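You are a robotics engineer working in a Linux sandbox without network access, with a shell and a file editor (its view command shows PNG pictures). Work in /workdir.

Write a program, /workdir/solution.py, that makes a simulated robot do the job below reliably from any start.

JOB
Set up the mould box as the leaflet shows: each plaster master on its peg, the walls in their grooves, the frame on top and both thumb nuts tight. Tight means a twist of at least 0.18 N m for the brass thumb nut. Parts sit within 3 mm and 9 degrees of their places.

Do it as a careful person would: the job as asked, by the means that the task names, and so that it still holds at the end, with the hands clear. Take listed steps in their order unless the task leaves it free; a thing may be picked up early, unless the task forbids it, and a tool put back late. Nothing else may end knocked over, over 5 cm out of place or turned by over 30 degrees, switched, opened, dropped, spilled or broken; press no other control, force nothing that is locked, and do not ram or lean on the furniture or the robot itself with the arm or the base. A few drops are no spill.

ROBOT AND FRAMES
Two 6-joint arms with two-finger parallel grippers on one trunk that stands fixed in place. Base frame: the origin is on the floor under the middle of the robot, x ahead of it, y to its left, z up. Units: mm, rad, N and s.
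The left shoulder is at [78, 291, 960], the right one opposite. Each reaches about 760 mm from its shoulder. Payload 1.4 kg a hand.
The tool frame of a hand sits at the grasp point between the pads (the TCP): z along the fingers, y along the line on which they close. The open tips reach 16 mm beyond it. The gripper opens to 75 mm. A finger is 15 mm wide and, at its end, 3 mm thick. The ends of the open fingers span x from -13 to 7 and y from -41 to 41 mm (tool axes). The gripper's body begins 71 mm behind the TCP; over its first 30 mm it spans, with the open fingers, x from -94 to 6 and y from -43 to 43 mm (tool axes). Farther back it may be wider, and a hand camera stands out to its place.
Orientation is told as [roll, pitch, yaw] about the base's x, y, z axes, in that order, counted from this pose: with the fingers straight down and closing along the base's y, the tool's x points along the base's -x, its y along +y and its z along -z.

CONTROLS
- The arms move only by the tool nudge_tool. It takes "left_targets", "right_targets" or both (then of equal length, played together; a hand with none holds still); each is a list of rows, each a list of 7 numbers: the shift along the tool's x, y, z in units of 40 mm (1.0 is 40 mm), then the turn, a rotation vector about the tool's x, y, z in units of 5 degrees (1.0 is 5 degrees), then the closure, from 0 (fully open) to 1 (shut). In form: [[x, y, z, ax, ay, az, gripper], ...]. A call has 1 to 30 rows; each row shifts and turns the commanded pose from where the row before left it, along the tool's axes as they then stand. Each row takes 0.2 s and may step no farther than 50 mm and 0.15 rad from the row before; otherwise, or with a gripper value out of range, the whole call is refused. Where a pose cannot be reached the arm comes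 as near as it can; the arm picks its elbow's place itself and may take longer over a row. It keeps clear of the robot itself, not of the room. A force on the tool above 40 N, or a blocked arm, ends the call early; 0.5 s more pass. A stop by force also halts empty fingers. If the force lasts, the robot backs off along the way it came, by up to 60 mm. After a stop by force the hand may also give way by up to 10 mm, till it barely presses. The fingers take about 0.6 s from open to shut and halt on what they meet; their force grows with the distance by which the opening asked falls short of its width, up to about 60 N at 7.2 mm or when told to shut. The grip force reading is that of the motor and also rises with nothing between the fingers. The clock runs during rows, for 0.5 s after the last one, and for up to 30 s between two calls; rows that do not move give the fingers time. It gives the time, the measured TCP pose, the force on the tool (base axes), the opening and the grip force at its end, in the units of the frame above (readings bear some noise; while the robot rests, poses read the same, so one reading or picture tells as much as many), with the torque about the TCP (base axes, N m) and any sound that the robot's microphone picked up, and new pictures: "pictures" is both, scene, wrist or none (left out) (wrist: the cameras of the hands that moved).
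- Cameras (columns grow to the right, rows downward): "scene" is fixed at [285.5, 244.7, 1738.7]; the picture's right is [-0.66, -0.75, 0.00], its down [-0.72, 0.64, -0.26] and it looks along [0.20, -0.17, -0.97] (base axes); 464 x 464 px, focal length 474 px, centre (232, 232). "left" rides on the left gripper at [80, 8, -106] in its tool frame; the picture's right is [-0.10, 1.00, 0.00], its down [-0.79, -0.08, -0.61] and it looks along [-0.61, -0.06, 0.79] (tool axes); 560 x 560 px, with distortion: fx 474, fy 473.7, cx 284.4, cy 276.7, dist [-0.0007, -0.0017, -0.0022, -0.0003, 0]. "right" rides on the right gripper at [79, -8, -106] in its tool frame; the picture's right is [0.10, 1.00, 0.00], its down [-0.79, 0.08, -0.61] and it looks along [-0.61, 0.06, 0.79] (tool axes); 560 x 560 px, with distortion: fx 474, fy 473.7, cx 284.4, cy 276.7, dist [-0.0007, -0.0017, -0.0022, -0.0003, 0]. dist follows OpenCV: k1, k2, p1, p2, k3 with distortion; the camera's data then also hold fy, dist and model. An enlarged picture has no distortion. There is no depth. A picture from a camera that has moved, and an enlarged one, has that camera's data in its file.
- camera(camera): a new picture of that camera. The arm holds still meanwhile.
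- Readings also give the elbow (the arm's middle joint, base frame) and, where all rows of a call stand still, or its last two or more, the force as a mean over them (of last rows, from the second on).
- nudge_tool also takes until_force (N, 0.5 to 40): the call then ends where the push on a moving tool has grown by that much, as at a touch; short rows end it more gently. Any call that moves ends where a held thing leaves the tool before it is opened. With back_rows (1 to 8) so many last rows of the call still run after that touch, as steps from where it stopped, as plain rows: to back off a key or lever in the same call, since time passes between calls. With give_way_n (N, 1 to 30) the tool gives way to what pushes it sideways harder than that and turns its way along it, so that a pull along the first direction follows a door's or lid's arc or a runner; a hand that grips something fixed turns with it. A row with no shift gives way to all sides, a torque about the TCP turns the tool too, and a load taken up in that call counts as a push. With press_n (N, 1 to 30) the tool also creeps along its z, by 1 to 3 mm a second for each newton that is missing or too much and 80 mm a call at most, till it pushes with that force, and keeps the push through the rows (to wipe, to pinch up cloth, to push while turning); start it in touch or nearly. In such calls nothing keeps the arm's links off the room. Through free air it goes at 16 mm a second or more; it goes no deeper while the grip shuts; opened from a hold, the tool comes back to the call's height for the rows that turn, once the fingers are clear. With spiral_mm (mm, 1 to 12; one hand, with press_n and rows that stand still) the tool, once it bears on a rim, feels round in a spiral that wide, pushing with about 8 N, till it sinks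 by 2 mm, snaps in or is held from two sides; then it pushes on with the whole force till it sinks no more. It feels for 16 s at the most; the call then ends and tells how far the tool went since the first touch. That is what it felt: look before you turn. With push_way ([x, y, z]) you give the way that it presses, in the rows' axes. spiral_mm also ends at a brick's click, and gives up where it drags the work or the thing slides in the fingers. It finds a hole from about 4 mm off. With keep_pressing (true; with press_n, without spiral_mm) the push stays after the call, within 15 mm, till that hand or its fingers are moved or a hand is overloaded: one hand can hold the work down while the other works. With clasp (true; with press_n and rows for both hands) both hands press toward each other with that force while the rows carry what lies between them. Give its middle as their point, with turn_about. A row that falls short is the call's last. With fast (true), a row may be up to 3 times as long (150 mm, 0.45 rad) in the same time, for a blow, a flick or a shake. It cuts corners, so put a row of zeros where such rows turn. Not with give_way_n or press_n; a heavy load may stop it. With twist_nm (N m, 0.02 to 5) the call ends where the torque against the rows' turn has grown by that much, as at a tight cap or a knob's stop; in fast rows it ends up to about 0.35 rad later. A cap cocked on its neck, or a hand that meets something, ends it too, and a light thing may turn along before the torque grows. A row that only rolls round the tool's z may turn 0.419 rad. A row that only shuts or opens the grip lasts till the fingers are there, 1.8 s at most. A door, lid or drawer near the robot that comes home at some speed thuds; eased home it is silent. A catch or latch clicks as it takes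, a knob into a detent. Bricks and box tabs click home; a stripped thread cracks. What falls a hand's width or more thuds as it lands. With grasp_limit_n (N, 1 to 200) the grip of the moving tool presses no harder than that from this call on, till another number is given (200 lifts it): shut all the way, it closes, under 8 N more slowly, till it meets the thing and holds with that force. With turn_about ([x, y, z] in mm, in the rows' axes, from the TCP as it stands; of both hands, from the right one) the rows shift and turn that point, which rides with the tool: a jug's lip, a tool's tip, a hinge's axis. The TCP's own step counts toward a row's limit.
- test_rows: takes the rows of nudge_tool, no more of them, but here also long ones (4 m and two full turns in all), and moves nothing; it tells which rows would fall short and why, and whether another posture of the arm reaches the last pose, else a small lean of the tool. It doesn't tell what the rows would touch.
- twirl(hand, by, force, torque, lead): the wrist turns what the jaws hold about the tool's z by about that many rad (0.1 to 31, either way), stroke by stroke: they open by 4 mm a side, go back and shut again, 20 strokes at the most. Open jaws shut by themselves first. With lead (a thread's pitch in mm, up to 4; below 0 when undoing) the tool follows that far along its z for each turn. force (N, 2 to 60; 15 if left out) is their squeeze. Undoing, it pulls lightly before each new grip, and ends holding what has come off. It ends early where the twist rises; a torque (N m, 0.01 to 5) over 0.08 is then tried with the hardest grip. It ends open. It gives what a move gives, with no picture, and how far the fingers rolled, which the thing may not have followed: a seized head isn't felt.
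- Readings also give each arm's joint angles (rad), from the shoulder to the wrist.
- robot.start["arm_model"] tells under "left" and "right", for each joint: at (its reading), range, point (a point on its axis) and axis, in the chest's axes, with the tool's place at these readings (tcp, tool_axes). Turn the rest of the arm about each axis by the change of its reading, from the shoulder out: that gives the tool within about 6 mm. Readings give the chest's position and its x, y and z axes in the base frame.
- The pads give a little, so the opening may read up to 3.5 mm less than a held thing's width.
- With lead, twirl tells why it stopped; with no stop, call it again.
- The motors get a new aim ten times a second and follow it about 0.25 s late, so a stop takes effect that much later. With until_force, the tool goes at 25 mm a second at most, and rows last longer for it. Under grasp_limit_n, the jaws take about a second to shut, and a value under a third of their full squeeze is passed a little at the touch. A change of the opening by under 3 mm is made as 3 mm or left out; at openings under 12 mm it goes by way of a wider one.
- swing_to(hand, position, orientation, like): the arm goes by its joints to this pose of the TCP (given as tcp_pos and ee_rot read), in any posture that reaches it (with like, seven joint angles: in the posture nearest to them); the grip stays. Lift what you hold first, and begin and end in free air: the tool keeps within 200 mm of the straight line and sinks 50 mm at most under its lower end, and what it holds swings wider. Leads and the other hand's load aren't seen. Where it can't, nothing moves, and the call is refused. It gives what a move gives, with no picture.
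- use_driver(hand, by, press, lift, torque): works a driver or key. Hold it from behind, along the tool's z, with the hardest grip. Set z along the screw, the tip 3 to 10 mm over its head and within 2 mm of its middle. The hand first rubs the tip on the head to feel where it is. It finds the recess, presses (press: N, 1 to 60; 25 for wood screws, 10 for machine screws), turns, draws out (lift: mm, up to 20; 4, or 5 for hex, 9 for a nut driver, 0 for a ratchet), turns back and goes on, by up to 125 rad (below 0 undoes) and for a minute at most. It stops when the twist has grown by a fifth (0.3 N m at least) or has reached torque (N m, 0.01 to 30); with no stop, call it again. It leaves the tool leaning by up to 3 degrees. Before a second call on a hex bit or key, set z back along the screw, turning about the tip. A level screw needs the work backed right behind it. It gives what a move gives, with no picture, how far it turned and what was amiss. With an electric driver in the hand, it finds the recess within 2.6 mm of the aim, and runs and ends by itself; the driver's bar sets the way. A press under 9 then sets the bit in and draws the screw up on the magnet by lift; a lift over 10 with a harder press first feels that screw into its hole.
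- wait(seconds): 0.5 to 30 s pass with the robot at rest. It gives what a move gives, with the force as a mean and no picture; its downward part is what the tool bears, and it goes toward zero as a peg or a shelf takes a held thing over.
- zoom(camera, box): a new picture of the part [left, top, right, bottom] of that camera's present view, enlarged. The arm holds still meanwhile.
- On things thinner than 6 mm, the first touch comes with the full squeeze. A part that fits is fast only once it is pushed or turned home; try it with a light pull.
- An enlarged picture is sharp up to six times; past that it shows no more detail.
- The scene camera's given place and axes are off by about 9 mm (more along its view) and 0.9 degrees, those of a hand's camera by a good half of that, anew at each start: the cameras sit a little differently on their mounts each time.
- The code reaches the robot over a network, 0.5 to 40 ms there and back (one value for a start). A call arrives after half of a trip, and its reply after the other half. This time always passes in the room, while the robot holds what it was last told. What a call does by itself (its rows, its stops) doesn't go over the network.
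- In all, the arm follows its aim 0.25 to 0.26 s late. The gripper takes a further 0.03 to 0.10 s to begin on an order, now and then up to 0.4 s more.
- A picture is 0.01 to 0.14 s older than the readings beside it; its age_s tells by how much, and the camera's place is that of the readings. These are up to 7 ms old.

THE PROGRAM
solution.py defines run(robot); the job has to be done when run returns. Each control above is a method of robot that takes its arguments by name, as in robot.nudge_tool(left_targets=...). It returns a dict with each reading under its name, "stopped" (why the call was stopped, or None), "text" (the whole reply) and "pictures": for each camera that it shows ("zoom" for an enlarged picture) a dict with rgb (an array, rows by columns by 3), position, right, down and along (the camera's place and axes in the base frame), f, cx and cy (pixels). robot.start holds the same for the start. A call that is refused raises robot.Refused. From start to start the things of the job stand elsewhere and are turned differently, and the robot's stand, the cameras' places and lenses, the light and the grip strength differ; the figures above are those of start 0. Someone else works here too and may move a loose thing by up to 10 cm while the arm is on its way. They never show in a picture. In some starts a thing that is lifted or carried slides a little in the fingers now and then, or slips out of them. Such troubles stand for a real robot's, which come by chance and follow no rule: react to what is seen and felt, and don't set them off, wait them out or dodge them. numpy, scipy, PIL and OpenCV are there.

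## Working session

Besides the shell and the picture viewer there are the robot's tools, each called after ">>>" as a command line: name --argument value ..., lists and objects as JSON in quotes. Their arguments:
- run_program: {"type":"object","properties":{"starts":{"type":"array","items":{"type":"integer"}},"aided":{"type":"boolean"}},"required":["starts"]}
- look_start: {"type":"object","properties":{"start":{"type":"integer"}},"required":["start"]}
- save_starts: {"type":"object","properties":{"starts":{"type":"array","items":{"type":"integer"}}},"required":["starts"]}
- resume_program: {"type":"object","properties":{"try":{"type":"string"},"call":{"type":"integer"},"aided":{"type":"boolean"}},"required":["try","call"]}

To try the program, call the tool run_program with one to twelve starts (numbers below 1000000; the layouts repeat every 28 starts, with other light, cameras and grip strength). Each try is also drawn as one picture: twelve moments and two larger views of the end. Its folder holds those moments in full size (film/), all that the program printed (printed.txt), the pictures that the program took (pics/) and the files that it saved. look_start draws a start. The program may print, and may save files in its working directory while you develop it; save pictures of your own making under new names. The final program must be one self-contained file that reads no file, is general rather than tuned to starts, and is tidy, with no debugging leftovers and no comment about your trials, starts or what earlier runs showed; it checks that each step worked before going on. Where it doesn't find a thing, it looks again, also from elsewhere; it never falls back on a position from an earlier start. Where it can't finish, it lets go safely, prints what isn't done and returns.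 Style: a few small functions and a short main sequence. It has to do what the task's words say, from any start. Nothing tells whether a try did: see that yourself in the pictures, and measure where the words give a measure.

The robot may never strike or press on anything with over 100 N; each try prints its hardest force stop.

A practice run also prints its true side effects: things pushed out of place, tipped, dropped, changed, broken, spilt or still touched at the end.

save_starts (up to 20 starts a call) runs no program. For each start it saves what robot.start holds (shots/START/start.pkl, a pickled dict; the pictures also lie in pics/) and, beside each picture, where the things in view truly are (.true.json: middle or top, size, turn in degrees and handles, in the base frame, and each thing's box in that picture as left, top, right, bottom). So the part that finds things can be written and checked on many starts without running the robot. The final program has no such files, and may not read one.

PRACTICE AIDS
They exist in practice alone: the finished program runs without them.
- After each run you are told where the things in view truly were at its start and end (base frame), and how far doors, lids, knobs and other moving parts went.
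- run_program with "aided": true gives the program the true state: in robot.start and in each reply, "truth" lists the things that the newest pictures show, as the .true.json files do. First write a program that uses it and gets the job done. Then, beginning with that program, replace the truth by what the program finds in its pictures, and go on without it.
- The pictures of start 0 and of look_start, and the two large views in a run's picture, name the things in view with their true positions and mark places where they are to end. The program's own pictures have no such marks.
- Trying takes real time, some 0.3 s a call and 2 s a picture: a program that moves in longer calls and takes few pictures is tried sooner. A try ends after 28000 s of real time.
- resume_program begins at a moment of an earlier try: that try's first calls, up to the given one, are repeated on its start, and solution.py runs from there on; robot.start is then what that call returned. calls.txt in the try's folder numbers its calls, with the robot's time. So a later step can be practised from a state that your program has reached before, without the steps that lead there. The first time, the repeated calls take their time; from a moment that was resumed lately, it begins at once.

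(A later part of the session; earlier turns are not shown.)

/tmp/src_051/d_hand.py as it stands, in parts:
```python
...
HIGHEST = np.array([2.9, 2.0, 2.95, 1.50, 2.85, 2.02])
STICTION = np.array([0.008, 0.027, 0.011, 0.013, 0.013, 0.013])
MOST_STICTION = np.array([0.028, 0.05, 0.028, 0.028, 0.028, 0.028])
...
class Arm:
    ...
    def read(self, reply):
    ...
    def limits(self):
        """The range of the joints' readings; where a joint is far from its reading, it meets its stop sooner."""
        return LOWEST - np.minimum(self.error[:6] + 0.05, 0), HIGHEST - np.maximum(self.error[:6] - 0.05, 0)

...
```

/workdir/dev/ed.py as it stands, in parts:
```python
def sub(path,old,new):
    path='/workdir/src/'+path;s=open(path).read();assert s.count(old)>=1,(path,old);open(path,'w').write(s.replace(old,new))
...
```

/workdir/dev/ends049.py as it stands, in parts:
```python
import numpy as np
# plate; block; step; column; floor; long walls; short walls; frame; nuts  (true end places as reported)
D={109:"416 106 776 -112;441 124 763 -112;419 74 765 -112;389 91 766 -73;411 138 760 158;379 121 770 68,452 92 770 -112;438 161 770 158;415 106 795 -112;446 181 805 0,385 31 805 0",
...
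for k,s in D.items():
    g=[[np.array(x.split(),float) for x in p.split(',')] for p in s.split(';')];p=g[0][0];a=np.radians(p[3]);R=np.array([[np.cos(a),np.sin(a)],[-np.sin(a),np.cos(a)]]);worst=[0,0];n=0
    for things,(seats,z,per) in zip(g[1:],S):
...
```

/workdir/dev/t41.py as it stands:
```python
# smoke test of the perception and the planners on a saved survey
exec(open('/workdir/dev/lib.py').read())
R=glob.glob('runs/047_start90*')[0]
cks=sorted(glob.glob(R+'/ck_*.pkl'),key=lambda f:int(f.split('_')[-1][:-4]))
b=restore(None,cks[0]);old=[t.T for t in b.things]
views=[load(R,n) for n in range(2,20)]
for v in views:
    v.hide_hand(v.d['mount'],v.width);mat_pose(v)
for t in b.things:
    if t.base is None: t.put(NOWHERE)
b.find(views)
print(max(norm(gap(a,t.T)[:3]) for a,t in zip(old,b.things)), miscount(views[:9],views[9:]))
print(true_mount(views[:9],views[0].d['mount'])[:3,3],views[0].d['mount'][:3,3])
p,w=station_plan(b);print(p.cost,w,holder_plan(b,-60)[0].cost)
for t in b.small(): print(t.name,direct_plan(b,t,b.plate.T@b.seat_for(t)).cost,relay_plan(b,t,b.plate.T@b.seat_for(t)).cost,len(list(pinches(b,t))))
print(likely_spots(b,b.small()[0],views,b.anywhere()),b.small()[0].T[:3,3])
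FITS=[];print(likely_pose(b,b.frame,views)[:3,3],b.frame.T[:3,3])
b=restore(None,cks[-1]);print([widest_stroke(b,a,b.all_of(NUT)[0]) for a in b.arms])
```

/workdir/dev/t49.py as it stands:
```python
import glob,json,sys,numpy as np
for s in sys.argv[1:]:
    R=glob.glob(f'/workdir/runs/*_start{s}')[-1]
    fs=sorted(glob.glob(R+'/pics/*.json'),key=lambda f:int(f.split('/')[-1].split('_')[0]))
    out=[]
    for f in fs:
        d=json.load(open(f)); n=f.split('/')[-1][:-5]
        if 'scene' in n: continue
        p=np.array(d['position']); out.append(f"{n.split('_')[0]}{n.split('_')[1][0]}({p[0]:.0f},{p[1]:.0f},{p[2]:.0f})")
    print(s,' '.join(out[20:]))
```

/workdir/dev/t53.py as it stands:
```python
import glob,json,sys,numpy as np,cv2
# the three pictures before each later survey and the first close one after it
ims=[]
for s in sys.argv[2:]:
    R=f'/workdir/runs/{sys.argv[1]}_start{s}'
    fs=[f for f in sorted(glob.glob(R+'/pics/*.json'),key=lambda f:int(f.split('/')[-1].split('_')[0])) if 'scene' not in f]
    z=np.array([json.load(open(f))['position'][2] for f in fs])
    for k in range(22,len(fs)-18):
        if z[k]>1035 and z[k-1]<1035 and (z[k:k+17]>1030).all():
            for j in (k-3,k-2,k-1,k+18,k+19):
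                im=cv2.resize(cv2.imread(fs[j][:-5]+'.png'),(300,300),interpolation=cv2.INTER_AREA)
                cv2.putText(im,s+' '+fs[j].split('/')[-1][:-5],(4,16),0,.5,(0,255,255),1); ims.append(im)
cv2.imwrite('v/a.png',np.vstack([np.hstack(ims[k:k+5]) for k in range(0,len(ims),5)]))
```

View /workdir/v/a.png

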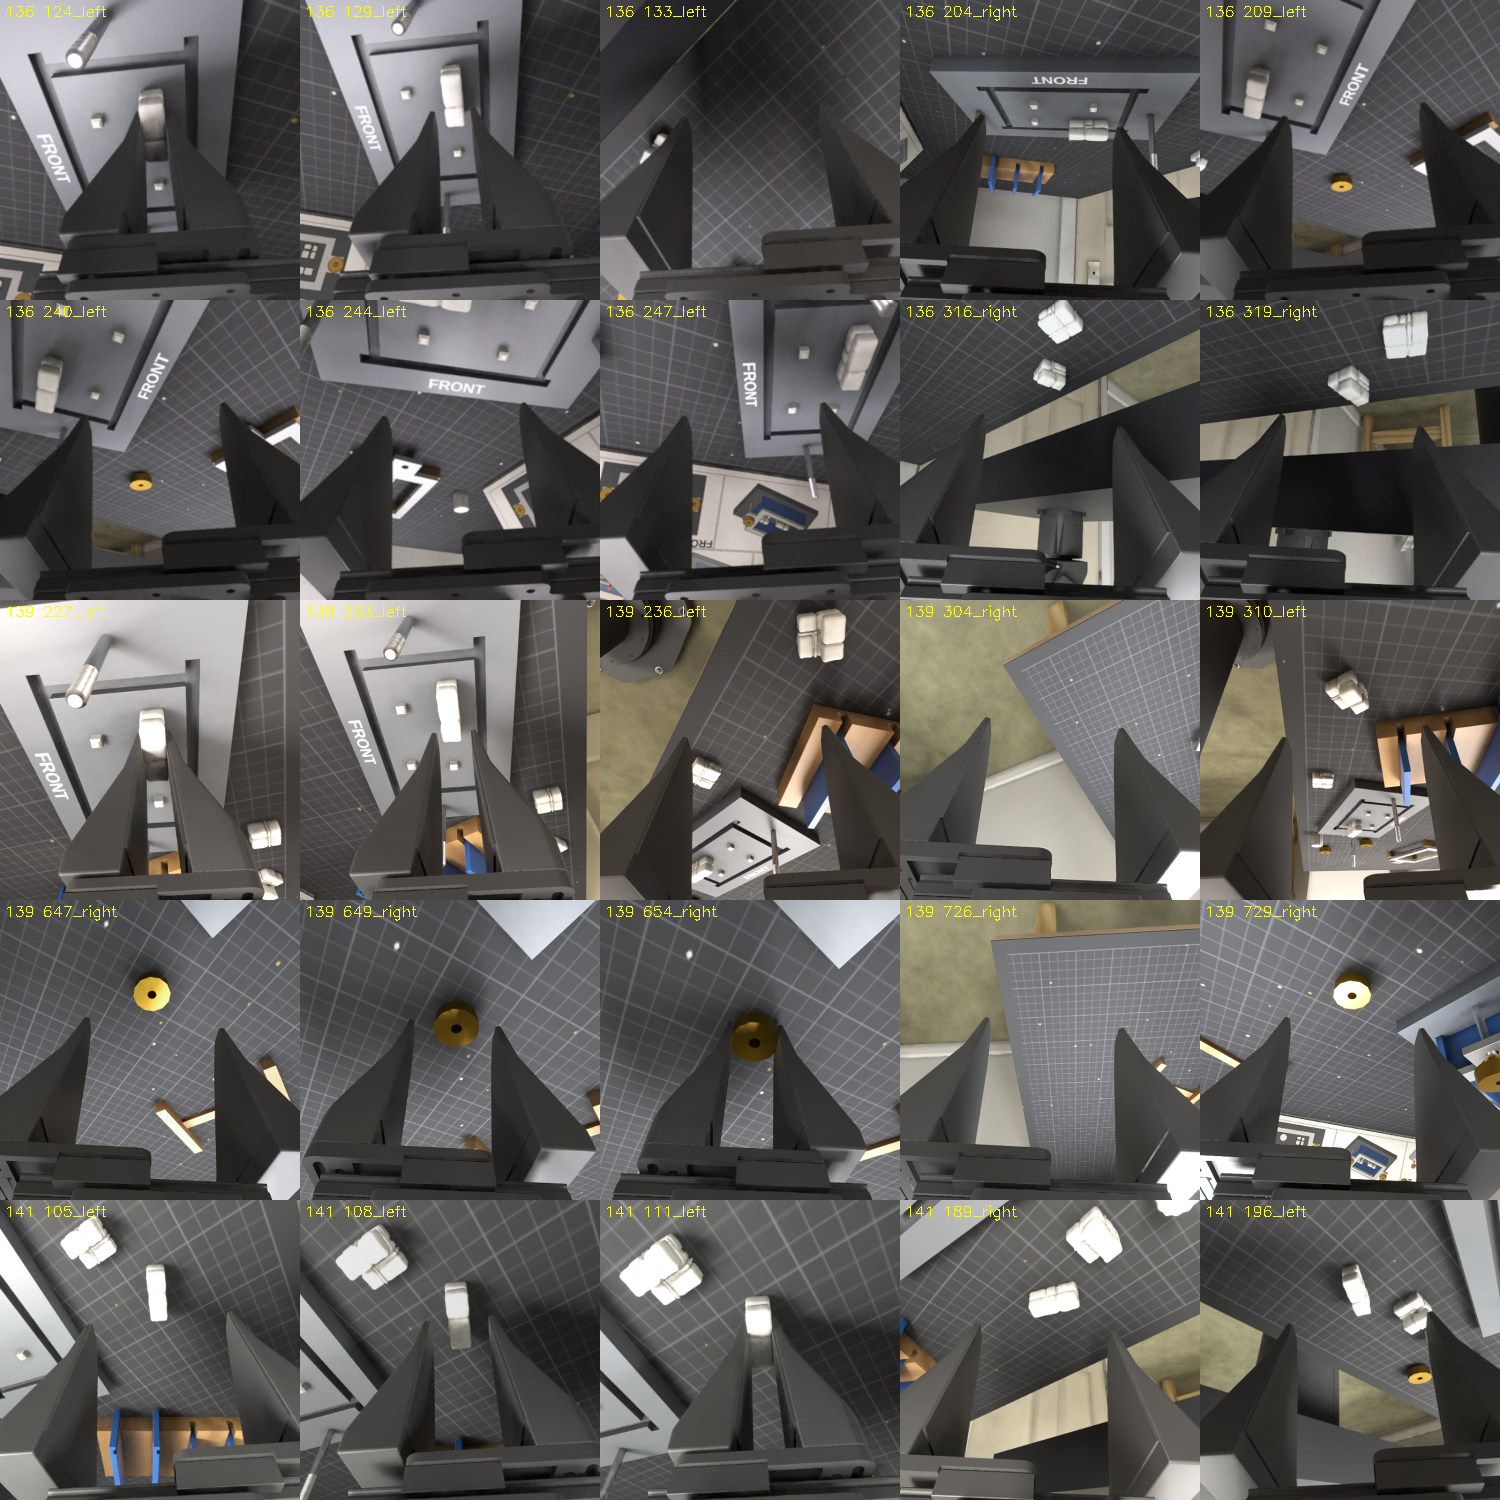

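```bash
cd /workdir && cat > /tmp/ed2.py <<'E'
exec(open('/workdir/dev/ed.py').read())
sub('d_hand.py','''STICTION = np.array([0.008,''','''LEEWAY = np.array([0.05, 0.05, 0.05, 0.05, 0.05, 0.02])
STICTION = np.array([0.008,''')
sub('d_hand.py','LOWEST - np.minimum(self.error[:6] + 0.05, 0), HIGHEST - np.maximum(self.error[:6] - 0.05, 0)','LOWEST - np.minimum(self.error[:6] + LEEWAY, 0), HIGHEST - np.maximum(self.error[:6] - LEEWAY, 0)')
E
python3 /tmp/ed2.py && dev/build.sh final && python3 dev/check.py; diff bak/final_051.py solution.py; sed -i 's/mat_pose(v)$/v.lines=(mat_pose(v) or [0,0,v.lines])[2]/' dev/t41.py && time python3 dev/t41.py | cut -c1-200; cp solution.py bak/final_055.py
```

```text
long line_bits 29
long fit 29
unused globals ['run']
unread attrs set()
2392 lines; >120: 0 >130: 0 >140: 0
611a612
> LEEWAY = np.array([0.05, 0.05, 0.05, 0.05, 0.05, 0.02])
693c694
<         return LOWEST - np.minimum(self.error[:6] + 0.05, 0), HIGHEST - np.maximum(self.error[:6] - 0.05, 0)
---
>         return LOWEST - np.minimum(self.error[:6] + LEEWAY, 0), HIGHEST - np.maximum(self.error[:6] - LEEWAY, 0)
0.0396518593446172 0
[  78.65    5.67 -105.55] [  79.08    8.17 -106.28]
20.84258873724556 [<__main__.Thing object at 0x7febaec48f50>, <__main__.Thing object at 0x7febabd76c10>] 1.6825566642857037
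wall block 85.59226344527444 inf 0
double step 25.614293791091395 26.23440501037736 72
column 20.191681343551956 20.458761722140643 108
floor square 34.239057767704104 23.208349094621855 47
thumb nut 45.58830255639049 2.602287993716505 55
thumb nut 0.863519678246799 1.2509737352331487 66
[array([ 604., -226.,  755.]), array([720., 268., 755.]), array([ 608., -272.,  755.])] [725.52 264.19 740.  ]
[ 612.36 -245.52  753.88] [ 612.27 -245.56  754.  ]
[(np.float64(1.299999999999998), np.float64(-2.8000000000000056)), (np.float64(2.7999999999999994), np.float64(-1.3000000000000047))]
real	1m13.265s
user	1m14.053s
sys	0m0.816s
```

>>> run_program --starts '[142,143,144,145,146,147,148,149,150,151,152,153]' --aided false

```text
start 142: the program ran to its end; ended at 1841 s after 1209 calls; force stops 1, the hardest at 40 N; side effects: none; picture: runs/055_start142/film.png
truly, at the start (base frame, mm): grooved mould plate middle [557.0, 92.0, 776.0], turned -79.0 degrees; wall block master middle [683.0, 126.0, 749.0], turned 45.0 degrees; double step master middle [724.0, 362.0, 751.0], turned -51.0 degrees; fluted column master middle [413.0, 196.0, 752.0], turned 174.0 degrees; floor square master middle [382.0, 119.0, 746.0], turned 131.0 degrees; long mould wall middle [596.0, 360.0, 767.0], turned -72.0 degrees; short mould wall middle [517.0, 334.0, 767.0], turned -72.0 degrees; long mould wall middle [556.0, 347.0, 767.0], turned -72.0 degrees; short mould wall middle [477.0, 321.0, 767.0], turned -72.0 degrees; clamping frame middle [559.0, -189.0, 757.0], turned -84.0 degrees; brass thumb nut middle [403.0, -48.0, 747.0], turned 37.0 degrees; brass thumb nut middle [442.0, 120.0, 747.0], turned 175.0 degrees; door middle [-100.0, 672.0, 999.0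], turned to 0.0 degrees (shut 0.0, open 100.0); ribbed parts rest middle [559.0, -189.0, 747.0], turned -84.0 degrees; slotted parts holder middle [537.0, 341.0, 749.0], turned -72.0 degrees
truly, at the end (base frame, mm): grooved mould plate middle [415.0, 111.0, 776.0], turned -93.0 degrees; wall block master middle [433.0, 135.0, 763.0], turned 87.0 degrees; double step master middle [428.0, 82.0, 765.0], turned -93.0 degrees; fluted column master middle [395.0, 87.0, 766.0], turned 131.0 degrees; floor square master middle [401.0, 139.0, 760.0], turned 177.0 degrees; long mould wall middle [376.0, 113.0, 770.0], turned 87.0 degrees; short mould wall middle [417.0, 170.0, 770.0], turned -3.0 degrees; long mould wall middle [454.0, 109.0, 770.0], turned -93.0 degrees; short mould wall middle [412.0, 52.0, 770.0], turned -3.0 degrees; clamping frame middle [414.0, 110.0, 795.0], turned -93.0 degrees; brass thumb nut middle [411.0, 30.0, 805.0], turned 147.0 degrees; brass thumb nut middle [419.0, 191.0, 805.0], turned -102.0 degrees; slotted parts holder middle [533.0, 336.0, 749.0], turned -71.0 degrees; ribbed parts rest middle [559.0, -189.0, 747.0], turned -84.0 degrees
truly, parts that move: door turns from 0 (shut) to 100 (open) degrees: 0 at the start, 0 to 0 on the way, 0 at the end
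Trying again: the fingers missed the double step.
Trying again: the double step has moved.
The mould box is set up.

start 143: the program ran to its end; ended at 1287 s after 863 calls; force stops 0; side effects: none; picture: runs/055_start143/film.png
truly, at the start (base frame, mm): grooved mould plate middle [443.0, 191.0, 776.0], turned 80.0 degrees; wall block master middle [295.0, 494.0, 749.0], turned 9.0 degrees; double step master middle [255.0, 376.0, 751.0], turned -101.0 degrees; fluted column master middle [296.0, 314.0, 752.0], turned -6.0 degrees; floor square master middle [257.0, 131.0, 746.0], turned -66.0 degrees; long mould wall middle [488.0, 380.0, 767.0], turned -118.0 degrees; short mould wall middle [414.0, 420.0, 767.0], turned -118.0 degrees; long mould wall middle [451.0, 400.0, 767.0], turned -118.0 degrees; short mould wall middle [377.0, 439.0, 767.0], turned -118.0 degrees; clamping frame middle [430.0, -34.0, 757.0], turned -108.0 degrees; brass thumb nut middle [236.0, -36.0, 747.0], turned -171.0 degrees; brass thumb nut middle [315.0, 69.0, 747.0], turned 88.0 degrees; ribbed parts rest middle [430.0, -34.0, 747.0], turned -108.0 degrees; slotted parts holder middle [432.0, 410.0, 749.0], turned -118.0 degrees
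truly, at the end (base frame, mm): grooved mould plate middle [444.0, 190.0, 776.0], turned 79.0 degrees; wall block master middle [422.0, 168.0, 763.0], turned 80.0 degrees; double step master middle [434.0, 221.0, 765.0], turned 79.0 degrees; fluted column master middle [466.0, 211.0, 766.0], turned -100.0 degrees; floor square master middle [454.0, 160.0, 760.0], turned 79.0 degrees; long mould wall middle [482.0, 183.0, 770.0], turned -101.0 degrees; short mould wall middle [454.0, 248.0, 770.0], turned 169.0 degrees; long mould wall middle [406.0, 198.0, 770.0], turned 79.0 degrees; short mould wall middle [433.0, 132.0, 770.0], turned 169.0 degrees; clamping frame middle [445.0, 191.0, 795.0], turned -101.0 degrees; brass thumb nut middle [459.0, 270.0, 805.0], turned 77.0 degrees; brass thumb nut middle [429.0, 111.0, 805.0], turned -31.0 degrees; slotted parts holder middle [429.0, 411.0, 749.0], turned -118.0 degrees; ribbed parts rest middle [430.0, -34.0, 747.0], turned -108.0 degrees
The mould box is set up.

start 144: the program ran to its end; ended at 1179 s after 776 calls; force stops 0; side effects: none; picture: runs/055_start144/film.png
truly, at the start (base frame, mm): grooved mould plate middle [426.0, 85.0, 776.0], turned -14.0 degrees; wall block master middle [331.0, 336.0, 749.0], turned 160.0 degrees; double step master middle [272.0, 16.0, 751.0], turned -112.0 degrees; fluted column master middle [351.0, -137.0, 752.0], turned -20.0 degrees; floor square master middle [281.0, -125.0, 746.0], turned -48.0 degrees; long mould wall middle [545.0, 350.0, 767.0], turned -97.0 degrees; short mould wall middle [462.0, 361.0, 767.0], turned -97.0 degrees; long mould wall middle [503.0, 355.0, 767.0], turned -97.0 degrees; short mould wall middle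 [420.0, 366.0, 767.0], turned -97.0 degrees; clamping frame middle [486.0, -147.0, 757.0], turned -94.0 degrees; brass thumb nut middle [412.0, 246.0, 747.0], turned -91.0 degrees; brass thumb nut middle [273.0, 87.0, 747.0], turned -107.0 degrees; ribbed parts rest middle [486.0, -147.0, 747.0], turned -94.0 degrees; slotted parts holder middle [482.0, 358.0, 749.0], turned -97.0 degrees
truly, at the end (base frame, mm): grooved mould plate middle [357.0, 103.0, 776.0], turned -26.0 degrees; wall block master middle [342.0, 130.0, 763.0], turned 154.0 degrees; double step master middle [389.0, 104.0, 765.0], turned -25.0 degrees; fluted column master middle [371.0, 75.0, 766.0], turned 171.0 degrees; floor square master middle [326.0, 101.0, 760.0], turned 154.0 degrees; long mould wall middle [341.0, 68.0, 770.0], turned 155.0 degrees; long mould wall middle [374.0, 138.0, 770.0], turned -25.0 degrees; clamping frame middle [357.0, 103.0, 795.0], turned -26.0 degrees; brass thumb nut middle [285.0, 138.0, 805.0], turned -161.0 degrees; brass thumb nut middle [430.0, 68.0, 805.0], turned -176.0 degrees; slotted parts holder middle [482.0, 358.0, 749.0], turned -97.0 degrees; ribbed parts rest middle [486.0, -147.0, 747.0], turned -94.0 degrees
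The mould box is set up.

start 145: the program ran to its end; ended at 1158 s after 778 calls; force stops 0; side effects: none; picture: runs/055_start145/film.png
truly, at the start (base frame, mm): grooved mould plate middle [467.0, 130.0, 776.0], turned 127.0 degrees; wall block master middle [349.0, 303.0, 749.0], turned -139.0 degrees; double step master middle [326.0, 199.0, 751.0], turned -101.0 degrees; fluted column master middle [307.0, -159.0, 752.0], turned 91.0 degrees; floor square master middle [351.0, -178.0, 746.0], turned -49.0 degrees; long mould wall middle [541.0, 356.0, 767.0], turned -89.0 degrees; short mould wall middle [457.0, 355.0, 767.0], turned -89.0 degrees; long mould wall middle [499.0, 356.0, 767.0], turned -89.0 degrees; short mould wall middle [415.0, 355.0, 767.0], turned -89.0 degrees; clamping frame middle [494.0, -130.0, 757.0], turned -83.0 degrees; brass thumb nut middle [582.0, -208.0, 747.0], turned 87.0 degrees; brass thumb nut middle [255.0, -155.0, 747.0], turned 114.0 degrees; ribbed parts rest middle [494.0, -130.0, 747.0], turned -83.0 degrees; slotted parts holder middle [478.0, 356.0, 749.0], turned -89.0 degrees
truly, at the end (base frame, mm): grooved mould plate middle [361.0, 48.0, 776.0], turned 126.0 degrees; wall block master middle [362.0, 17.0, 763.0], turned -54.0 degrees; double step master middle [332.0, 62.0, 765.0], turned 126.0 degrees; fluted column master middle [362.0, 79.0, 766.0], turned 80.0 degrees; floor square master middle [390.0, 34.0, 760.0], turned 36.0 degrees; long mould wall middle [392.0, 71.0, 770.0], turned -54.0 degrees; short mould wall middle [326.0, 96.0, 770.0], turned -144.0 degrees; short mould wall middle [396.0, 1.0, 770.0], turned 36.0 degrees; clamping frame middle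 [360.0, 47.0, 795.0], turned -54.0 degrees; brass thumb nut middle [313.0, 114.0, 805.0], turned 23.0 degrees; brass thumb nut middle [408.0, -17.0, 805.0], turned -86.0 degrees; slotted parts holder middle [478.0, 356.0, 749.0], turned -89.0 degrees; ribbed parts rest middle [494.0, -130.0, 747.0], turned -83.0 degrees
The mould box is set up.

start 146: the program ran to its end; ended at 2068 s after 1289 calls; force stops 0; side effects: none; picture: runs/055_start146/film.png
truly, at the start (base frame, mm): grooved mould plate middle [525.0, 28.0, 776.0], turned -92.0 degrees; wall block master middle [737.0, 250.0, 749.0], turned 149.0 degrees; double step master middle [451.0, 269.0, 751.0], turned 92.0 degrees; fluted column master middle [376.0, -52.0, 752.0], turned -73.0 degrees; floor square master middle [412.0, -328.0, 746.0], turned -100.0 degrees; long mould wall middle [642.0, 247.0, 767.0], turned -92.0 degrees; short mould wall middle [558.0, 250.0, 767.0], turned -92.0 degrees; long mould wall middle [600.0, 249.0, 767.0], turned -92.0 degrees; short mould wall middle [516.0, 251.0, 767.0], turned -92.0 degrees; clamping frame middle [624.0, -260.0, 757.0], turned -86.0 degrees; brass thumb nut middle [460.0, -199.0, 747.0], turned 10.0 degrees; brass thumb nut middle [413.0, 91.0, 747.0], turned -36.0 degrees; door middle [-100.0, 622.0, 999.0], turned to 0.0 degrees (shut 0.0, open 100.0); ribbed parts rest middle [624.0, -260.0, 747.0], turned -86.0 degrees; slotted parts holder middle [579.0, 249.0, 749.0], turned -92.0 degrees
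truly, at the end (base frame, mm): grooved mould plate middle [419.0, 45.0, 776.0], turned -119.0 degrees; wall block master middle [446.0, 60.0, 763.0], turned -119.0 degrees; double step master middle [418.0, 13.0, 765.0], turned -120.0 degrees; fluted column master middle [391.0, 33.0, 766.0], turned 21.0 degrees; floor square master middle [419.0, 77.0, 760.0], turned -29.0 degrees; long mould wall middle [385.0, 64.0, 770.0], turned 61.0 degrees; short mould wall middle [448.0, 96.0, 770.0], turned -29.0 degrees; long mould wall middle [453.0, 26.0, 770.0], turned -119.0 degrees; clamping frame middle [419.0, 44.0, 795.0], turned -119.0 degrees; brass thumb nut middle [379.0, -26.0, 805.0], turned -90.0 degrees; brass thumb nut middle [458.0, 116.0, 805.0], turned 105.0 degrees; slotted parts holder middle [570.0, 247.0, 749.0], turned -92.0 degrees; ribbed parts rest middle [624.0, -260.0, 747.0], turned -86.0 degrees
truly, parts that move: door turns from 0 (shut) to 100 (open) degrees: 0 at the start, 0 to 0 on the way, 0 at the end
Trying again: the left hand lost its load or met something.
Trying again: the left hand lost its load or met something.
The mould box is set up.

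start 147: the program ran to its end; ended at 1285 s after 873 calls; force stops 0; side effects: none; picture: runs/055_start147/film.png
truly, at the start (base frame, mm): grooved mould plate middle [552.0, 127.0, 776.0], turned -76.0 degrees; wall block master middle [463.0, 336.0, 749.0], turned 120.0 degrees; double step master middle [352.0, 437.0, 751.0], turned 45.0 degrees; fluted column master middle [487.0, -41.0, 752.0], turned -2.0 degrees; floor square master middle [459.0, -125.0, 746.0], turned -55.0 degrees; long mould wall middle [665.0, 364.0, 767.0], turned -88.0 degrees; short mould wall middle [581.0, 362.0, 767.0], turned -88.0 degrees; long mould wall middle [623.0, 363.0, 767.0], turned -88.0 degrees; short mould wall middle [539.0, 361.0, 767.0], turned -88.0 degrees; clamping frame middle [574.0, -170.0, 757.0], turned -90.0 degrees; brass thumb nut middle [396.0, -79.0, 747.0], turned 57.0 degrees; brass thumb nut middle [407.0, 205.0, 747.0], turned -50.0 degrees; door middle [-100.0, 722.0, 999.0], turned to 0.0 degrees (shut 0.0, open 100.0); ribbed parts rest middle [574.0, -170.0, 747.0], turned -90.0 degrees; slotted parts holder middle [602.0, 362.0, 749.0], turned -88.0 degrees
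truly, at the end (base frame, mm): grooved mould plate middle [415.0, 104.0, 776.0], turned -88.0 degrees; wall block master middle [431.0, 131.0, 763.0], turned 92.0 degrees; double step master middle [431.0, 77.0, 765.0], turned -88.0 degrees; fluted column master middle [397.0, 80.0, 766.0], turned -150.0 degrees; floor square master middle [398.0, 132.0, 760.0], turned -178.0 degrees; long mould wall middle [376.0, 104.0, 770.0], turned 92.0 degrees; short mould wall middle [412.0, 163.0, 770.0], turned -178.0 degrees; long mould wall middle [454.0, 105.0, 770.0], turned -88.0 degrees; short mould wall middle [416.0, 46.0, 770.0], turned 1.0 degrees; clamping frame middle [416.0, 104.0, 795.0], turned -88.0 degrees; brass thumb nut middle [417.0, 23.0, 805.0], turned -50.0 degrees; brass thumb nut middle [412.0, 185.0, 805.0], turned -132.0 degrees; slotted parts holder middle [598.0, 362.0, 749.0], turned -88.0 degrees; ribbed parts rest middle [574.0, -170.0, 747.0], turned -90.0 degrees
truly, parts that move: door turns from 0 (shut) to 100 (open) degrees: 0 at the start, 0 to 0 on the way, 0 at the end
The mould box is set up.

start 148: the program ran to its end; ended at 1494 s after 1024 calls; force stops 0; side effects: none; picture: runs/055_start148/film.png
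truly, at the start (base frame, mm): grooved mould plate middle [596.0, 51.0, 776.0], turned 87.0 degrees; wall block master middle [486.0, 443.0, 749.0], turned 145.0 degrees; double step master middle [351.0, 72.0, 751.0], turned 167.0 degrees; fluted column master middle [484.0, 148.0, 752.0], turned 73.0 degrees; floor square master middle [512.0, 208.0, 746.0], turned 10.0 degrees; long mould wall middle [609.0, 302.0, 767.0], turned -114.0 degrees; short mould wall middle [532.0, 336.0, 767.0], turned -114.0 degrees; long mould wall middle [571.0, 319.0, 767.0], turned -114.0 degrees; short mould wall middle [494.0, 353.0, 767.0], turned -114.0 degrees; clamping frame middle [599.0, -170.0, 757.0], turned -84.0 degrees; brass thumb nut middle [465.0, 100.0, 747.0], turned -165.0 degrees; brass thumb nut middle [350.0, -221.0, 747.0], turned 70.0 degrees; door middle [-100.0, 672.0, 999.0], turned to 0.0 degrees (shut 0.0, open 100.0); ribbed parts rest middle [599.0, -170.0, 747.0], turned -84.0 degrees; slotted parts holder middle [551.0, 328.0, 749.0], turned -114.0 degrees
truly, at the end (base frame, mm): grooved mould plate middle [417.0, 88.0, 776.0], turned 77.0 degrees; wall block master middle [395.0, 67.0, 763.0], turned 77.0 degrees; double step master middle [409.0, 119.0, 765.0], turned 77.0 degrees; fluted column master middle [441.0, 107.0, 766.0], turned 62.0 degrees; floor square master middle [426.0, 58.0, 760.0], turned 167.0 degrees; long mould wall middle [455.0, 79.0, 770.0], turned -103.0 degrees; long mould wall middle [379.0, 97.0, 770.0], turned 76.0 degrees; short mould wall middle [431.0, 145.0, 770.0], turned 167.0 degrees; clamping frame middle [416.0, 88.0, 795.0], turned -103.0 degrees; brass thumb nut middle [399.0, 9.0, 805.0],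 turned -55.0 degrees; brass thumb nut middle [436.0, 167.0, 805.0], turned 169.0 degrees; slotted parts holder middle [544.0, 333.0, 749.0], turned -113.0 degrees; ribbed parts rest middle [599.0, -170.0, 747.0], turned -84.0 degrees
truly, parts that move: door turns from 0 (shut) to 100 (open) degrees: 0 at the start, 0 to 0 on the way, 0 at the end
The mould box is set up.

start 149: the program ran to its end; ended at 1329 s after 870 calls; force stops 0; side effects: none; picture: runs/055_start149/film.png
truly, at the start (base frame, mm): grooved mould plate middle [450.0, 55.0, 776.0], turned -83.0 degrees; wall block master middle [639.0, 401.0, 749.0], turned 15.0 degrees; double step master middle [385.0, 208.0, 751.0], turned 58.0 degrees; fluted column master middle [328.0, -189.0, 752.0], turned -76.0 degrees; floor square master middle [301.0, 80.0, 746.0], turned 165.0 degrees; long mould wall middle [604.0, 230.0, 767.0], turned -102.0 degrees; short mould wall middle [522.0, 247.0, 767.0], turned -102.0 degrees; long mould wall middle [563.0, 239.0, 767.0], turned -102.0 degrees; short mould wall middle [481.0, 256.0, 767.0], turned -102.0 degrees; clamping frame middle [553.0, -190.0, 757.0], turned -79.0 degrees; brass thumb nut middle [375.0, -156.0, 747.0], turned 93.0 degrees; brass thumb nut middle [458.0, -269.0, 747.0], turned 95.0 degrees; door lever middle [139.0, 672.0, 1021.0], turned to -0.0 degrees (shut 0.0, open 40.0); ribbed parts rest middle [553.0, -190.0, 747.0], turned -79.0 degrees; slotted parts holder middle [542.0, 243.0, 749.0], turned -102.0 degrees
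truly, at the end (base frame, mm): grooved mould plate middle [361.0, 38.0, 776.0], turned -46.0 degrees; wall block master middle [355.0, 69.0, 763.0], turned -46.0 degrees; double step master middle [391.0, 29.0, 765.0], turned -46.0 degrees; fluted column master middle [364.0, 8.0, 766.0], turned -83.0 degrees; floor square master middle [330.0, 47.0, 760.0], turned 133.0 degrees; long mould wall middle [333.0, 12.0, 770.0], turned 134.0 degrees; long mould wall middle [389.0, 65.0, 770.0], turned -46.0 degrees; clamping frame middle [362.0, 38.0, 795.0], turned -46.0 degrees; brass thumb nut middle [305.0, 97.0, 805.0], turned -131.0 degrees; brass thumb nut middle [417.0, -20.0, 805.0], turned -151.0 degrees; door lever middle [139.0, 672.0, 1021.0], turned to -0.0 degrees (shut 0.0, open 40.0); slotted parts holder middle [529.0, 246.0, 749.0], turned -103.0 degrees; ribbed parts rest middle [553.0, -190.0, 747.0], turned -79.0 degrees
truly, parts that move: door lever turns from 0 (shut) to 40 (open) degrees: -0 at the start, -0 to -0 on the way, -0 at the end
The mould box is set up.

start 150: the program ran to its end; ended at 1200 s after 802 calls; force stops 0; side effects: none; picture: runs/055_start150/film.png
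truly, at the start (base frame, mm): grooved mould plate middle [366.0, 143.0, 776.0], turned -146.0 degrees; wall block master middle [309.0, 325.0, 749.0], turned 121.0 degrees; double step master middle [364.0, 350.0, 751.0], turned 161.0 degrees; fluted column master middle [566.0, 110.0, 752.0], turned 65.0 degrees; floor square master middle [555.0, 49.0, 746.0], turned 152.0 degrees; long mould wall middle [550.0, 346.0, 767.0], turned -94.0 degrees; short mould wall middle [466.0, 351.0, 767.0], turned -94.0 degrees; long mould wall middle [508.0, 349.0, 767.0], turned -94.0 degrees; short mould wall middle [424.0, 354.0, 767.0], turned -94.0 degrees; clamping frame middle [488.0, -96.0, 757.0], turned -87.0 degrees; brass thumb nut middle [517.0, 204.0, 747.0], turned 96.0 degrees; brass thumb nut middle [396.0, -50.0, 747.0], turned 178.0 degrees; ribbed parts rest middle [488.0, -96.0, 747.0], turned -87.0 degrees; slotted parts holder middle [487.0, 350.0, 749.0], turned -94.0 degrees
truly, at the end (base frame, mm): grooved mould plate middle [365.0, 105.0, 776.0], turned 149.0 degrees; wall block master middle [378.0, 77.0, 763.0], turned -31.0 degrees; double step master middle [333.0, 107.0, 765.0], turned 149.0 degrees; fluted column master middle [354.0, 133.0, 766.0], turned 4.0 degrees; floor square master middle [397.0, 104.0, 760.0], turned -31.0 degrees; long mould wall middle [385.0, 139.0, 770.0], turned -31.0 degrees; short mould wall middle [314.0, 135.0, 770.0], turned -121.0 degrees; long mould wall middle [345.0, 72.0, 770.0], turned 149.0 degrees; short mould wall middle [416.0, 75.0, 770.0], turned 59.0 degrees; clamping frame middle [365.0, 106.0, 795.0], turned -31.0 degrees; brass thumb nut middle [434.0, 63.0, 805.0], turned -26.0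 degrees; brass thumb nut middle [295.0, 147.0, 805.0], turned -177.0 degrees; slotted parts holder middle [488.0, 350.0, 749.0], turned -93.0 degrees; door lever middle [89.0, 722.0, 1021.0], turned to -0.0 degrees (shut 0.0, open 40.0); ribbed parts rest middle [488.0, -96.0, 747.0], turned -87.0 degrees
truly, parts that move: door lever turns from 0 (shut) to 40 (open) degrees: -0 at the start, -0 to -0 on the way, -0 at the end
The mould box is set up.

start 151: the program ran to its end; ended at 1348 s after 917 calls; force stops 0; side effects: none; picture: runs/055_start151/film.png
truly, at the start (base frame, mm): grooved mould plate middle [516.0, 152.0, 776.0], turned -96.0 degrees; wall block master middle [621.0, 461.0, 749.0], turned 64.0 degrees; double step master middle [621.0, 277.0, 751.0], turned 35.0 degrees; fluted column master middle [443.0, 298.0, 752.0], turned -18.0 degrees; floor square master middle [668.0, 141.0, 746.0], turned 164.0 degrees; long mould wall middle [539.0, 410.0, 767.0], turned -89.0 degrees; short mould wall middle [455.0, 409.0, 767.0], turned -89.0 degrees; long mould wall middle [497.0, 410.0, 767.0], turned -89.0 degrees; short mould wall middle [413.0, 408.0, 767.0], turned -89.0 degrees; clamping frame middle [648.0, -81.0, 757.0], turned -92.0 degrees; brass thumb nut middle [381.0, 179.0, 747.0], turned 136.0 degrees; brass thumb nut middle [415.0, -121.0, 747.0], turned 3.0 degrees; slotted parts holder middle [476.0, 409.0, 749.0], turned -89.0 degrees; door middle [-100.0, 772.0, 999.0], turned to 0.0 degrees (shut 0.0, open 100.0); ribbed parts rest middle [648.0, -81.0, 747.0], turned -92.0 degrees
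truly, at the end (base frame, mm): grooved mould plate middle [437.0, 91.0, 776.0], turned -119.0 degrees; wall block master middle [464.0, 106.0, 763.0], turned 61.0 degrees; double step master middle [437.0, 59.0, 765.0], turned -119.0 degrees; fluted column master middle [408.0, 80.0, 766.0], turned 13.0 degrees; floor square master middle [437.0, 123.0, 760.0], turned -29.0 degrees; long mould wall middle [472.0, 72.0, 770.0], turned -119.0 degrees; long mould wall middle [403.0, 110.0, 770.0], turned 61.0 degrees; short mould wall middle [466.0, 143.0, 770.0], turned 151.0 degrees; clamping frame middle [437.0, 90.0, 795.0], turned -119.0 degrees; brass thumb nut middle [476.0, 162.0, 805.0], turned 56.0 degrees; brass thumb nut middle [397.0, 21.0, 805.0], turned 109.0 degrees; slotted parts holder middle [476.0, 409.0, 749.0], turned -89.0 degrees
truly, parts that move: door turns from 0 (shut) to 100 (open) degrees: 0 at the start, 0 to 0 on the way, 0 at the end
The mould box is set up.

start 152: the program ran to its end; ended at 1802 s after 1201 calls; force stops 0; side effects: none; picture: runs/055_start152/film.png
truly, at the start (base frame, mm): grooved mould plate middle [464.0, 142.0, 776.0], turned -9.0 degrees; wall block master middle [562.0, -48.0, 749.0], turned 69.0 degrees; double step master middle [389.0, 290.0, 751.0], turned -18.0 degrees; fluted column master middle [532.0, 8.0, 752.0], turned -19.0 degrees; floor square master middle [511.0, -79.0, 746.0], turned 9.0 degrees; long mould wall middle [640.0, 290.0, 767.0], turned -90.0 degrees; short mould wall middle [556.0, 290.0, 767.0], turned -90.0 degrees; long mould wall middle [598.0, 290.0, 767.0], turned -90.0 degrees; short mould wall middle [514.0, 290.0, 767.0], turned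 -90.0 degrees; clamping frame middle [594.0, -189.0, 757.0], turned -86.0 degrees; brass thumb nut middle [391.0, -107.0, 747.0], turned -164.0 degrees; brass thumb nut middle [468.0, -139.0, 747.0], turned -52.0 degrees; slotted parts holder middle [577.0, 290.0, 749.0], turned -90.0 degrees; ribbed parts rest middle [594.0, -189.0, 747.0], turned -86.0 degrees
truly, at the end (base frame, mm): grooved mould plate middle [414.0, 89.0, 776.0], turned 39.0 degrees; wall block master middle [384.0, 86.0, 763.0], turned 38.0 degrees; double step master middle [427.0, 118.0, 765.0], turned 39.0 degrees; fluted column master middle [445.0, 89.0, 766.0], turned -69.0 degrees; floor square master middle [403.0, 59.0, 760.0], turned 38.0 degrees; long mould wall middle [438.0, 58.0, 770.0], turned -142.0 degrees; long mould wall middle [390.0, 119.0, 770.0], turned 39.0 degrees; short mould wall middle [460.0, 126.0, 770.0], turned 128.0 degrees; clamping frame middle [414.0, 89.0, 795.0], turned -142.0 degrees; brass thumb nut middle [351.0, 38.0, 805.0], turned 35.0 degrees; brass thumb nut middle [478.0, 139.0, 805.0], turned 75.0 degrees; slotted parts holder middle [567.0, 286.0, 749.0], turned -90.0 degrees; ribbed parts rest middle [594.0, -189.0, 747.0], turned -86.0 degrees
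Trying again: the plate is not where it was.
Trying again: it found no way there; nothing moved.
Trying again: the right hand fell short.
Trying again: the right hand fell short.
The mould box is set up.

start 153: the program ran to its end; ended at 1435 s after 960 calls; force stops 0; side effects: none; picture: runs/055_start153/film.png
truly, at the start (base frame, mm): grooved mould plate middle [344.0, 193.0, 776.0], turned -101.0 degrees; wall block master middle [497.0, 468.0, 749.0], turned -3.0 degrees; double step master middle [448.0, 499.0, 751.0], turned -179.0 degrees; fluted column master middle [704.0, -1.0, 752.0], turned -129.0 degrees; floor square master middle [620.0, 165.0, 746.0], turned 171.0 degrees; long mould wall middle [597.0, 382.0, 767.0], turned -83.0 degrees; short mould wall middle [514.0, 372.0, 767.0], turned -83.0 degrees; long mould wall middle [555.0, 377.0, 767.0], turned -83.0 degrees; short mould wall middle [472.0, 367.0, 767.0], turned -83.0 degrees; clamping frame middle [515.0, -75.0, 757.0], turned -85.0 degrees; brass thumb nut middle [474.0, 105.0, 747.0], turned -148.0 degrees; brass thumb nut middle [539.0, 206.0, 747.0], turned 151.0 degrees; ribbed parts rest middle [515.0, -75.0, 747.0], turned -85.0 degrees; slotted parts holder middle [535.0, 374.0, 749.0], turned -83.0 degrees; door middle [-150.0, 772.0, 999.0], turned to 0.0 degrees (shut 0.0, open 100.0)
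truly, at the end (base frame, mm): grooved mould plate middle [347.0, 96.0, 776.0], turned -53.0 degrees; wall block master middle [344.0, 126.0, 763.0], turned 128.0 degrees; double step master middle [376.0, 83.0, 765.0], turned -53.0 degrees; fluted column master middle [347.0, 65.0, 766.0], turned 2.0 degrees; floor square master middle [317.0, 108.0, 760.0], turned -143.0 degrees; short mould wall middle [311.0, 143.0, 770.0], turned -143.0 degrees; long mould wall middle [378.0, 120.0, 770.0], turned -53.0 degrees; short mould wall middle [383.0, 49.0, 770.0], turned -143.0 degrees; clamping frame middle [348.0, 96.0, 795.0], turned -53.0 degrees; brass thumb nut middle [298.0, 160.0, 805.0], turned 24.0 degrees; brass thumb nut middle [396.0, 31.0, 805.0], turned -155.0 degrees; slotted parts holder middle [522.0, 371.0, 749.0], turned -83.0 degrees
truly, parts that move: door turns from 0 (shut) to 100 (open) degrees: 0 at the start, 0 to 0 on the way, 0 at the end
Trying again: the double step is not where it was.
The mould box is set up.
```

```bash
cd /workdir && python3 - <<'E'
src=open('dev/ends049.py').read()
D='''D={142:"415 111 776 -93;433 135 763 87;428 82 765 -93;395 87 766 0;401 139 760 177;376 113 770 87,454 109 770 -93;417 170 770 -3,412 52 770 -3;414 110 795 -93;411 30 805 0,419 191 805 0",
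143:"444 190 776 79;422 168 763 80;434 221 765 79;466 211 766 0;454 160 760 79;482 183 770 -101,406 198 770 79;454 248 770 169,433 132 770 169;445 191 795 -101;459 270 805 0,429 111 805 0",
144:"357 103 776 -26;342 130 763 154;389 104 765 -25;371 75 766 0;326 101 760 154;341 68 770 155,374 138 770 -25;;357 103 795 -26;285 138 805 0,430 68 805 0",
145:"361 48 776 126;362 17 763 -54;332 62 765 126;362 79 766 0;390 34 760 36;392 71 770 -54;326 96 770 -144,396 1 770 36;360 47 795 -54;313 114 805 0,408 -17 805 0",
146:"419 45 776 -119;446 60 763 -119;418 13 765 -120;391 33 766 0;419 77 760 -29;385 64 770 61,453 26 770 -119;448 96 770 -29;419 44 795 -119;379 -26 805 0,458 116 805 0",
147:"415 104 776 -88;431 131 763 92;431 77 765 -88;397 80 766 0;398 132 760 -178;376 104 770 92,454 105 770 -88;412 163 770 -178,416 46 770 1;416 104 795 -88;417 23 805 0,412 185 805 0",
148:"417 88 776 77;395 67 763 77;409 119 765 77;441 107 766 0;426 58 760 167;455 79 770 -103,379 97 770 76;431 145 770 167;416 88 795 -103;399 9 805 0,436 167 805 0",
149:"361 38 776 -46;355 69 763 -46;391 29 765 -46;364 8 766 0;330 47 760 133;333 12 770 134,389 65 770 -46;;362 38 795 -46;305 97 805 0,417 -20 805 0",
150:"365 105 776 149;378 77 763 -31;333 107 765 149;354 133 766 0;397 104 760 -31;385 139 770 -31,345 72 770 149;314 135 770 -121,416 75 770 59;365 106 795 -31;434 63 805 0,295 147 805 0",
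151:"437 91 776 -119;464 106 763 61;437 59 765 -119;408 80 766 0;437 123 760 -29;472 72 770 -119,403 110 770 61;466 143 770 151;437 90 795 -119;476 162 805 0,397 21 805 0",
152:"414 89 776 39;384 86 763 38;427 118 765 39;445 89 766 0;403 59 760 38;438 58 770 -142,390 119 770 39;460 126 770 128;414 89 795 -142;351 38 805 0,478 139 805 0",
153:"347 96 776 -53;344 126 763 128;376 83 765 -53;347 65 766 0;317 108 760 -143;378 120 770 -53;311 143 770 -143,383 49 770 -143;348 96 795 -53;298 160 805 0,396 31 805 0"}
'''
open('dev/ends055.py','w').write('import numpy as np\n'+D+src[src.index('S=[('):].replace("for x in p.split(',')]","for x in p.split(',') if x]"))
E
python3 dev/ends055.py; python3 dev/t53.py 055 142 146 152; cp v/a.png v/retries.png; python3 dev/t49.py 152 | fold -w 230
```

```text
142 11 of 11 listed; worst mm, deg [1.4 0. ]
143 11 of 11 listed; worst mm, deg [1.6 1. ]
144 9 of 11 listed; worst mm, deg [1.2 1. ]
145 10 of 11 listed; worst mm, deg [1.4 0. ]
146 10 of 11 listed; worst mm, deg [1. 1.]
147 11 of 11 listed; worst mm, deg [1.4 1. ]
148 10 of 11 listed; worst mm, deg [1. 1.]
149 9 of 11 listed; worst mm, deg [1.1 1. ]
150 11 of 11 listed; worst mm, deg [1. 0.]
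151 10 of 11 listed; worst mm, deg [1.2 0. ]
152 10 of 11 listed; worst mm, deg [1.5 1. ]
153 10 of 11 listed; worst mm, deg [1.5 1. ]
152 081l(391,206,927) 085l(390,206,881) 101l(313,76,908) 107r(522,-160,885) 112r(521,-159,842) 119r(520,-160,824) 121r(520,-160,847) 124r(406,-342,849) 127r(404,-342,835) 136r(390,-197,919) 138r(388,-196,884) 142r(388,-195,863) 14
5r(388,-195,886) 148r(322,150,920) 150r(327,144,906) 161r(322,152,888) 166r(323,150,928) 172l(412,368,917) 175l(413,367,888) 178l(414,368,865) 180l(414,368,889) 184l(369,184,913) 186l(374,176,897) 194l(369,181,877) 199l(369,182,91
8) 203l(425,68,880) 208l(425,68,847) 212l(425,69,825) 214l(424,69,845) 218l(242,294,847) 220l(244,293,834) 227l(270,267,919) 229l(272,267,888) 236l(273,266,865) 238l(272,268,890) 241l(424,171,915) 243l(425,171,892) 252l(428,171,88
5) 254l(425,172,891) 261l(426,171,880) 266l(425,171,919) 272r(488,8,932) 275r(488,3,884) 280r(489,3,869) 282r(486,3,891) 285r(339,126,922) 287r(342,127,899) 295r(343,126,886) 300r(342,126,922) 306l(511,370,952) 308l(512,371,916) 3
17l(397,369,937) 320l(489,370,948) 322l(491,374,917) 327l(489,373,914) 330l(319,66,930) 332l(321,65,908) 337l(322,66,898) 343l(321,67,938) 346l(530,203,950) 348l(533,203,916) 352l(531,202,916) 355l(370,5,931) 357l(372,9,911) 365l(
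372,7,900) 370l(373,8,940) 373l(445,368,949) 375l(448,367,914) 380l(449,368,918) 383l(313,113,971) 386l(316,110,951) 392l(315,111,939) 395l(315,110,900) 397l(314,111,909) 403l(314,110,900) 407l(314,111,938) 410l(403,364,952) 413l(
407,368,914) 421l(507,366,934) 425l(504,208,945) 427l(503,208,916) 431l(502,207,919) 435l(401,190,970) 437l(402,192,946) 442l(404,192,935) 448l(403,192,938) 453r(489,-268,904) 456r(487,-272,858) 460r(485,-273,864) 463r(278,129,936
) 465r(276,133,914) 473r(277,133,905) 478r(277,131,930) 481r(393,-182,922) 485r(390,-183,881) 488r(392,-182,866) 490r(391,-183,888) 493r(291,100,977) 495r(291,100,952) 503r(292,102,939) 513l(249,173,1092) 516l(297,294,1107) 519l(3
01,404,1077) 522l(332,134,1106) 526l(421,132,1060) 529l(421,353,1053) 532l(377,291,1075) 535l(277,183,1098) 538l(224,331,1093) 541r(252,-197,1090) 544r(301,-322,1108) 547r(300,-432,1080) 550r(329,-166,1106) 553r(417,-164,1058) 557
r(416,-387,1051) 560r(370,-322,1075) 563r(269,-210,1097) 566r(221,-364,1091) 570l(492,16,850) 573l(420,18,846) 576l(306,-73,846) 580l(290,-148,858) 588r(337,-332,979) 598l(279,174,1099) 601l(329,301,1105) 604l(337,416,1076) 608l(3
33,173,1105) 611l(421,180,1057) 614l(420,401,1054) 617l(347,321,1076) 620l(245,188,1097) 623l(212,361,1093) 626r(283,-196,1090) 629r(337,-327,1105) 632r(342,-443,1080) 635r(334,-208,1106) 638r(418,-213,1057) 641r(421,-434,1062) 64
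5r(343,-353,1074) 648r(236,-217,1091) 651r(208,-394,1091) 654l(426,23,852) 657l(361,-8,847) 660l(315,-67,854) 663l(298,-140,857) 667r(302,-254,1042) 675r(308,-243,892) 677r(310,-245,884) 687l(244,174,1098) 690l(297,292,1109) 693l(
300,403,1077) 696l(332,131,1107) 699l(418,129,1060) 702l(419,352,1057) 705l(376,289,1077) 708l(281,184,1099) 712l(225,328,1093) 716r(250,-200,1091) 719r(300,-320,1108) 722r(300,-431,1080) 725r(329,-162,1108) 728r(418,-161,1058) 73
1r(416,-384,1053) 734r(372,-320,1076) 737r(271,-212,1098) 740r(219,-362,1090) 743r(347,-152,895) 747r(251,-281,890) 750r(284,-411,851) 753r(357,-404,895) 756r(432,-10,907) 759r(335,-141,897) 762r(441,-263,903) 765r(548,-233,906) 7
69r(360,-346,919) 772r(360,-344,880) 778r(360,-344,864) 780r(361,-344,886) 783r(363,-37,966) 785r(367,-37,945) 791r(364,-36,930) 796r(364,-36,968) 799r(501,-207,924) 802r(496,-209,885) 805r(498,-209,868) 807r(498,-210,890) 810r(37
5,-156,890) 813r(376,-154,880) 823l(401,-53,924) 826l(401,-57,888) 834l(402,-58,874) 836l(404,-59,895) 840l(444,68,977) 842l(444,69,947) 850l(446,69,939) 855l(443,69,975) 858l(325,-40,990) 861l(326,-41,936) 877l(327,-43,934) 895l(
324,-43,933) 912l(326,-41,933) 928l(326,-42,933) 944l(325,-41,931) 961l(326,-42,930) 977l(326,-41,930) 998l(473,62,983) 1001l(472,64,932) 1017l(472,63,932) 1034l(473,63,931) 1053l(472,63,930) 1071l(473,63,930) 1088l(472,63,929) 11
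05l(472,63,928) 1122l(473,63,928) 1141l(474,63,926) 1163l(474,64,926) 1187l(327,-40,984) 1190l(326,-41,929) 1211l(325,-42,929) 1240l(474,62,984) 1244l(473,63,926)
```

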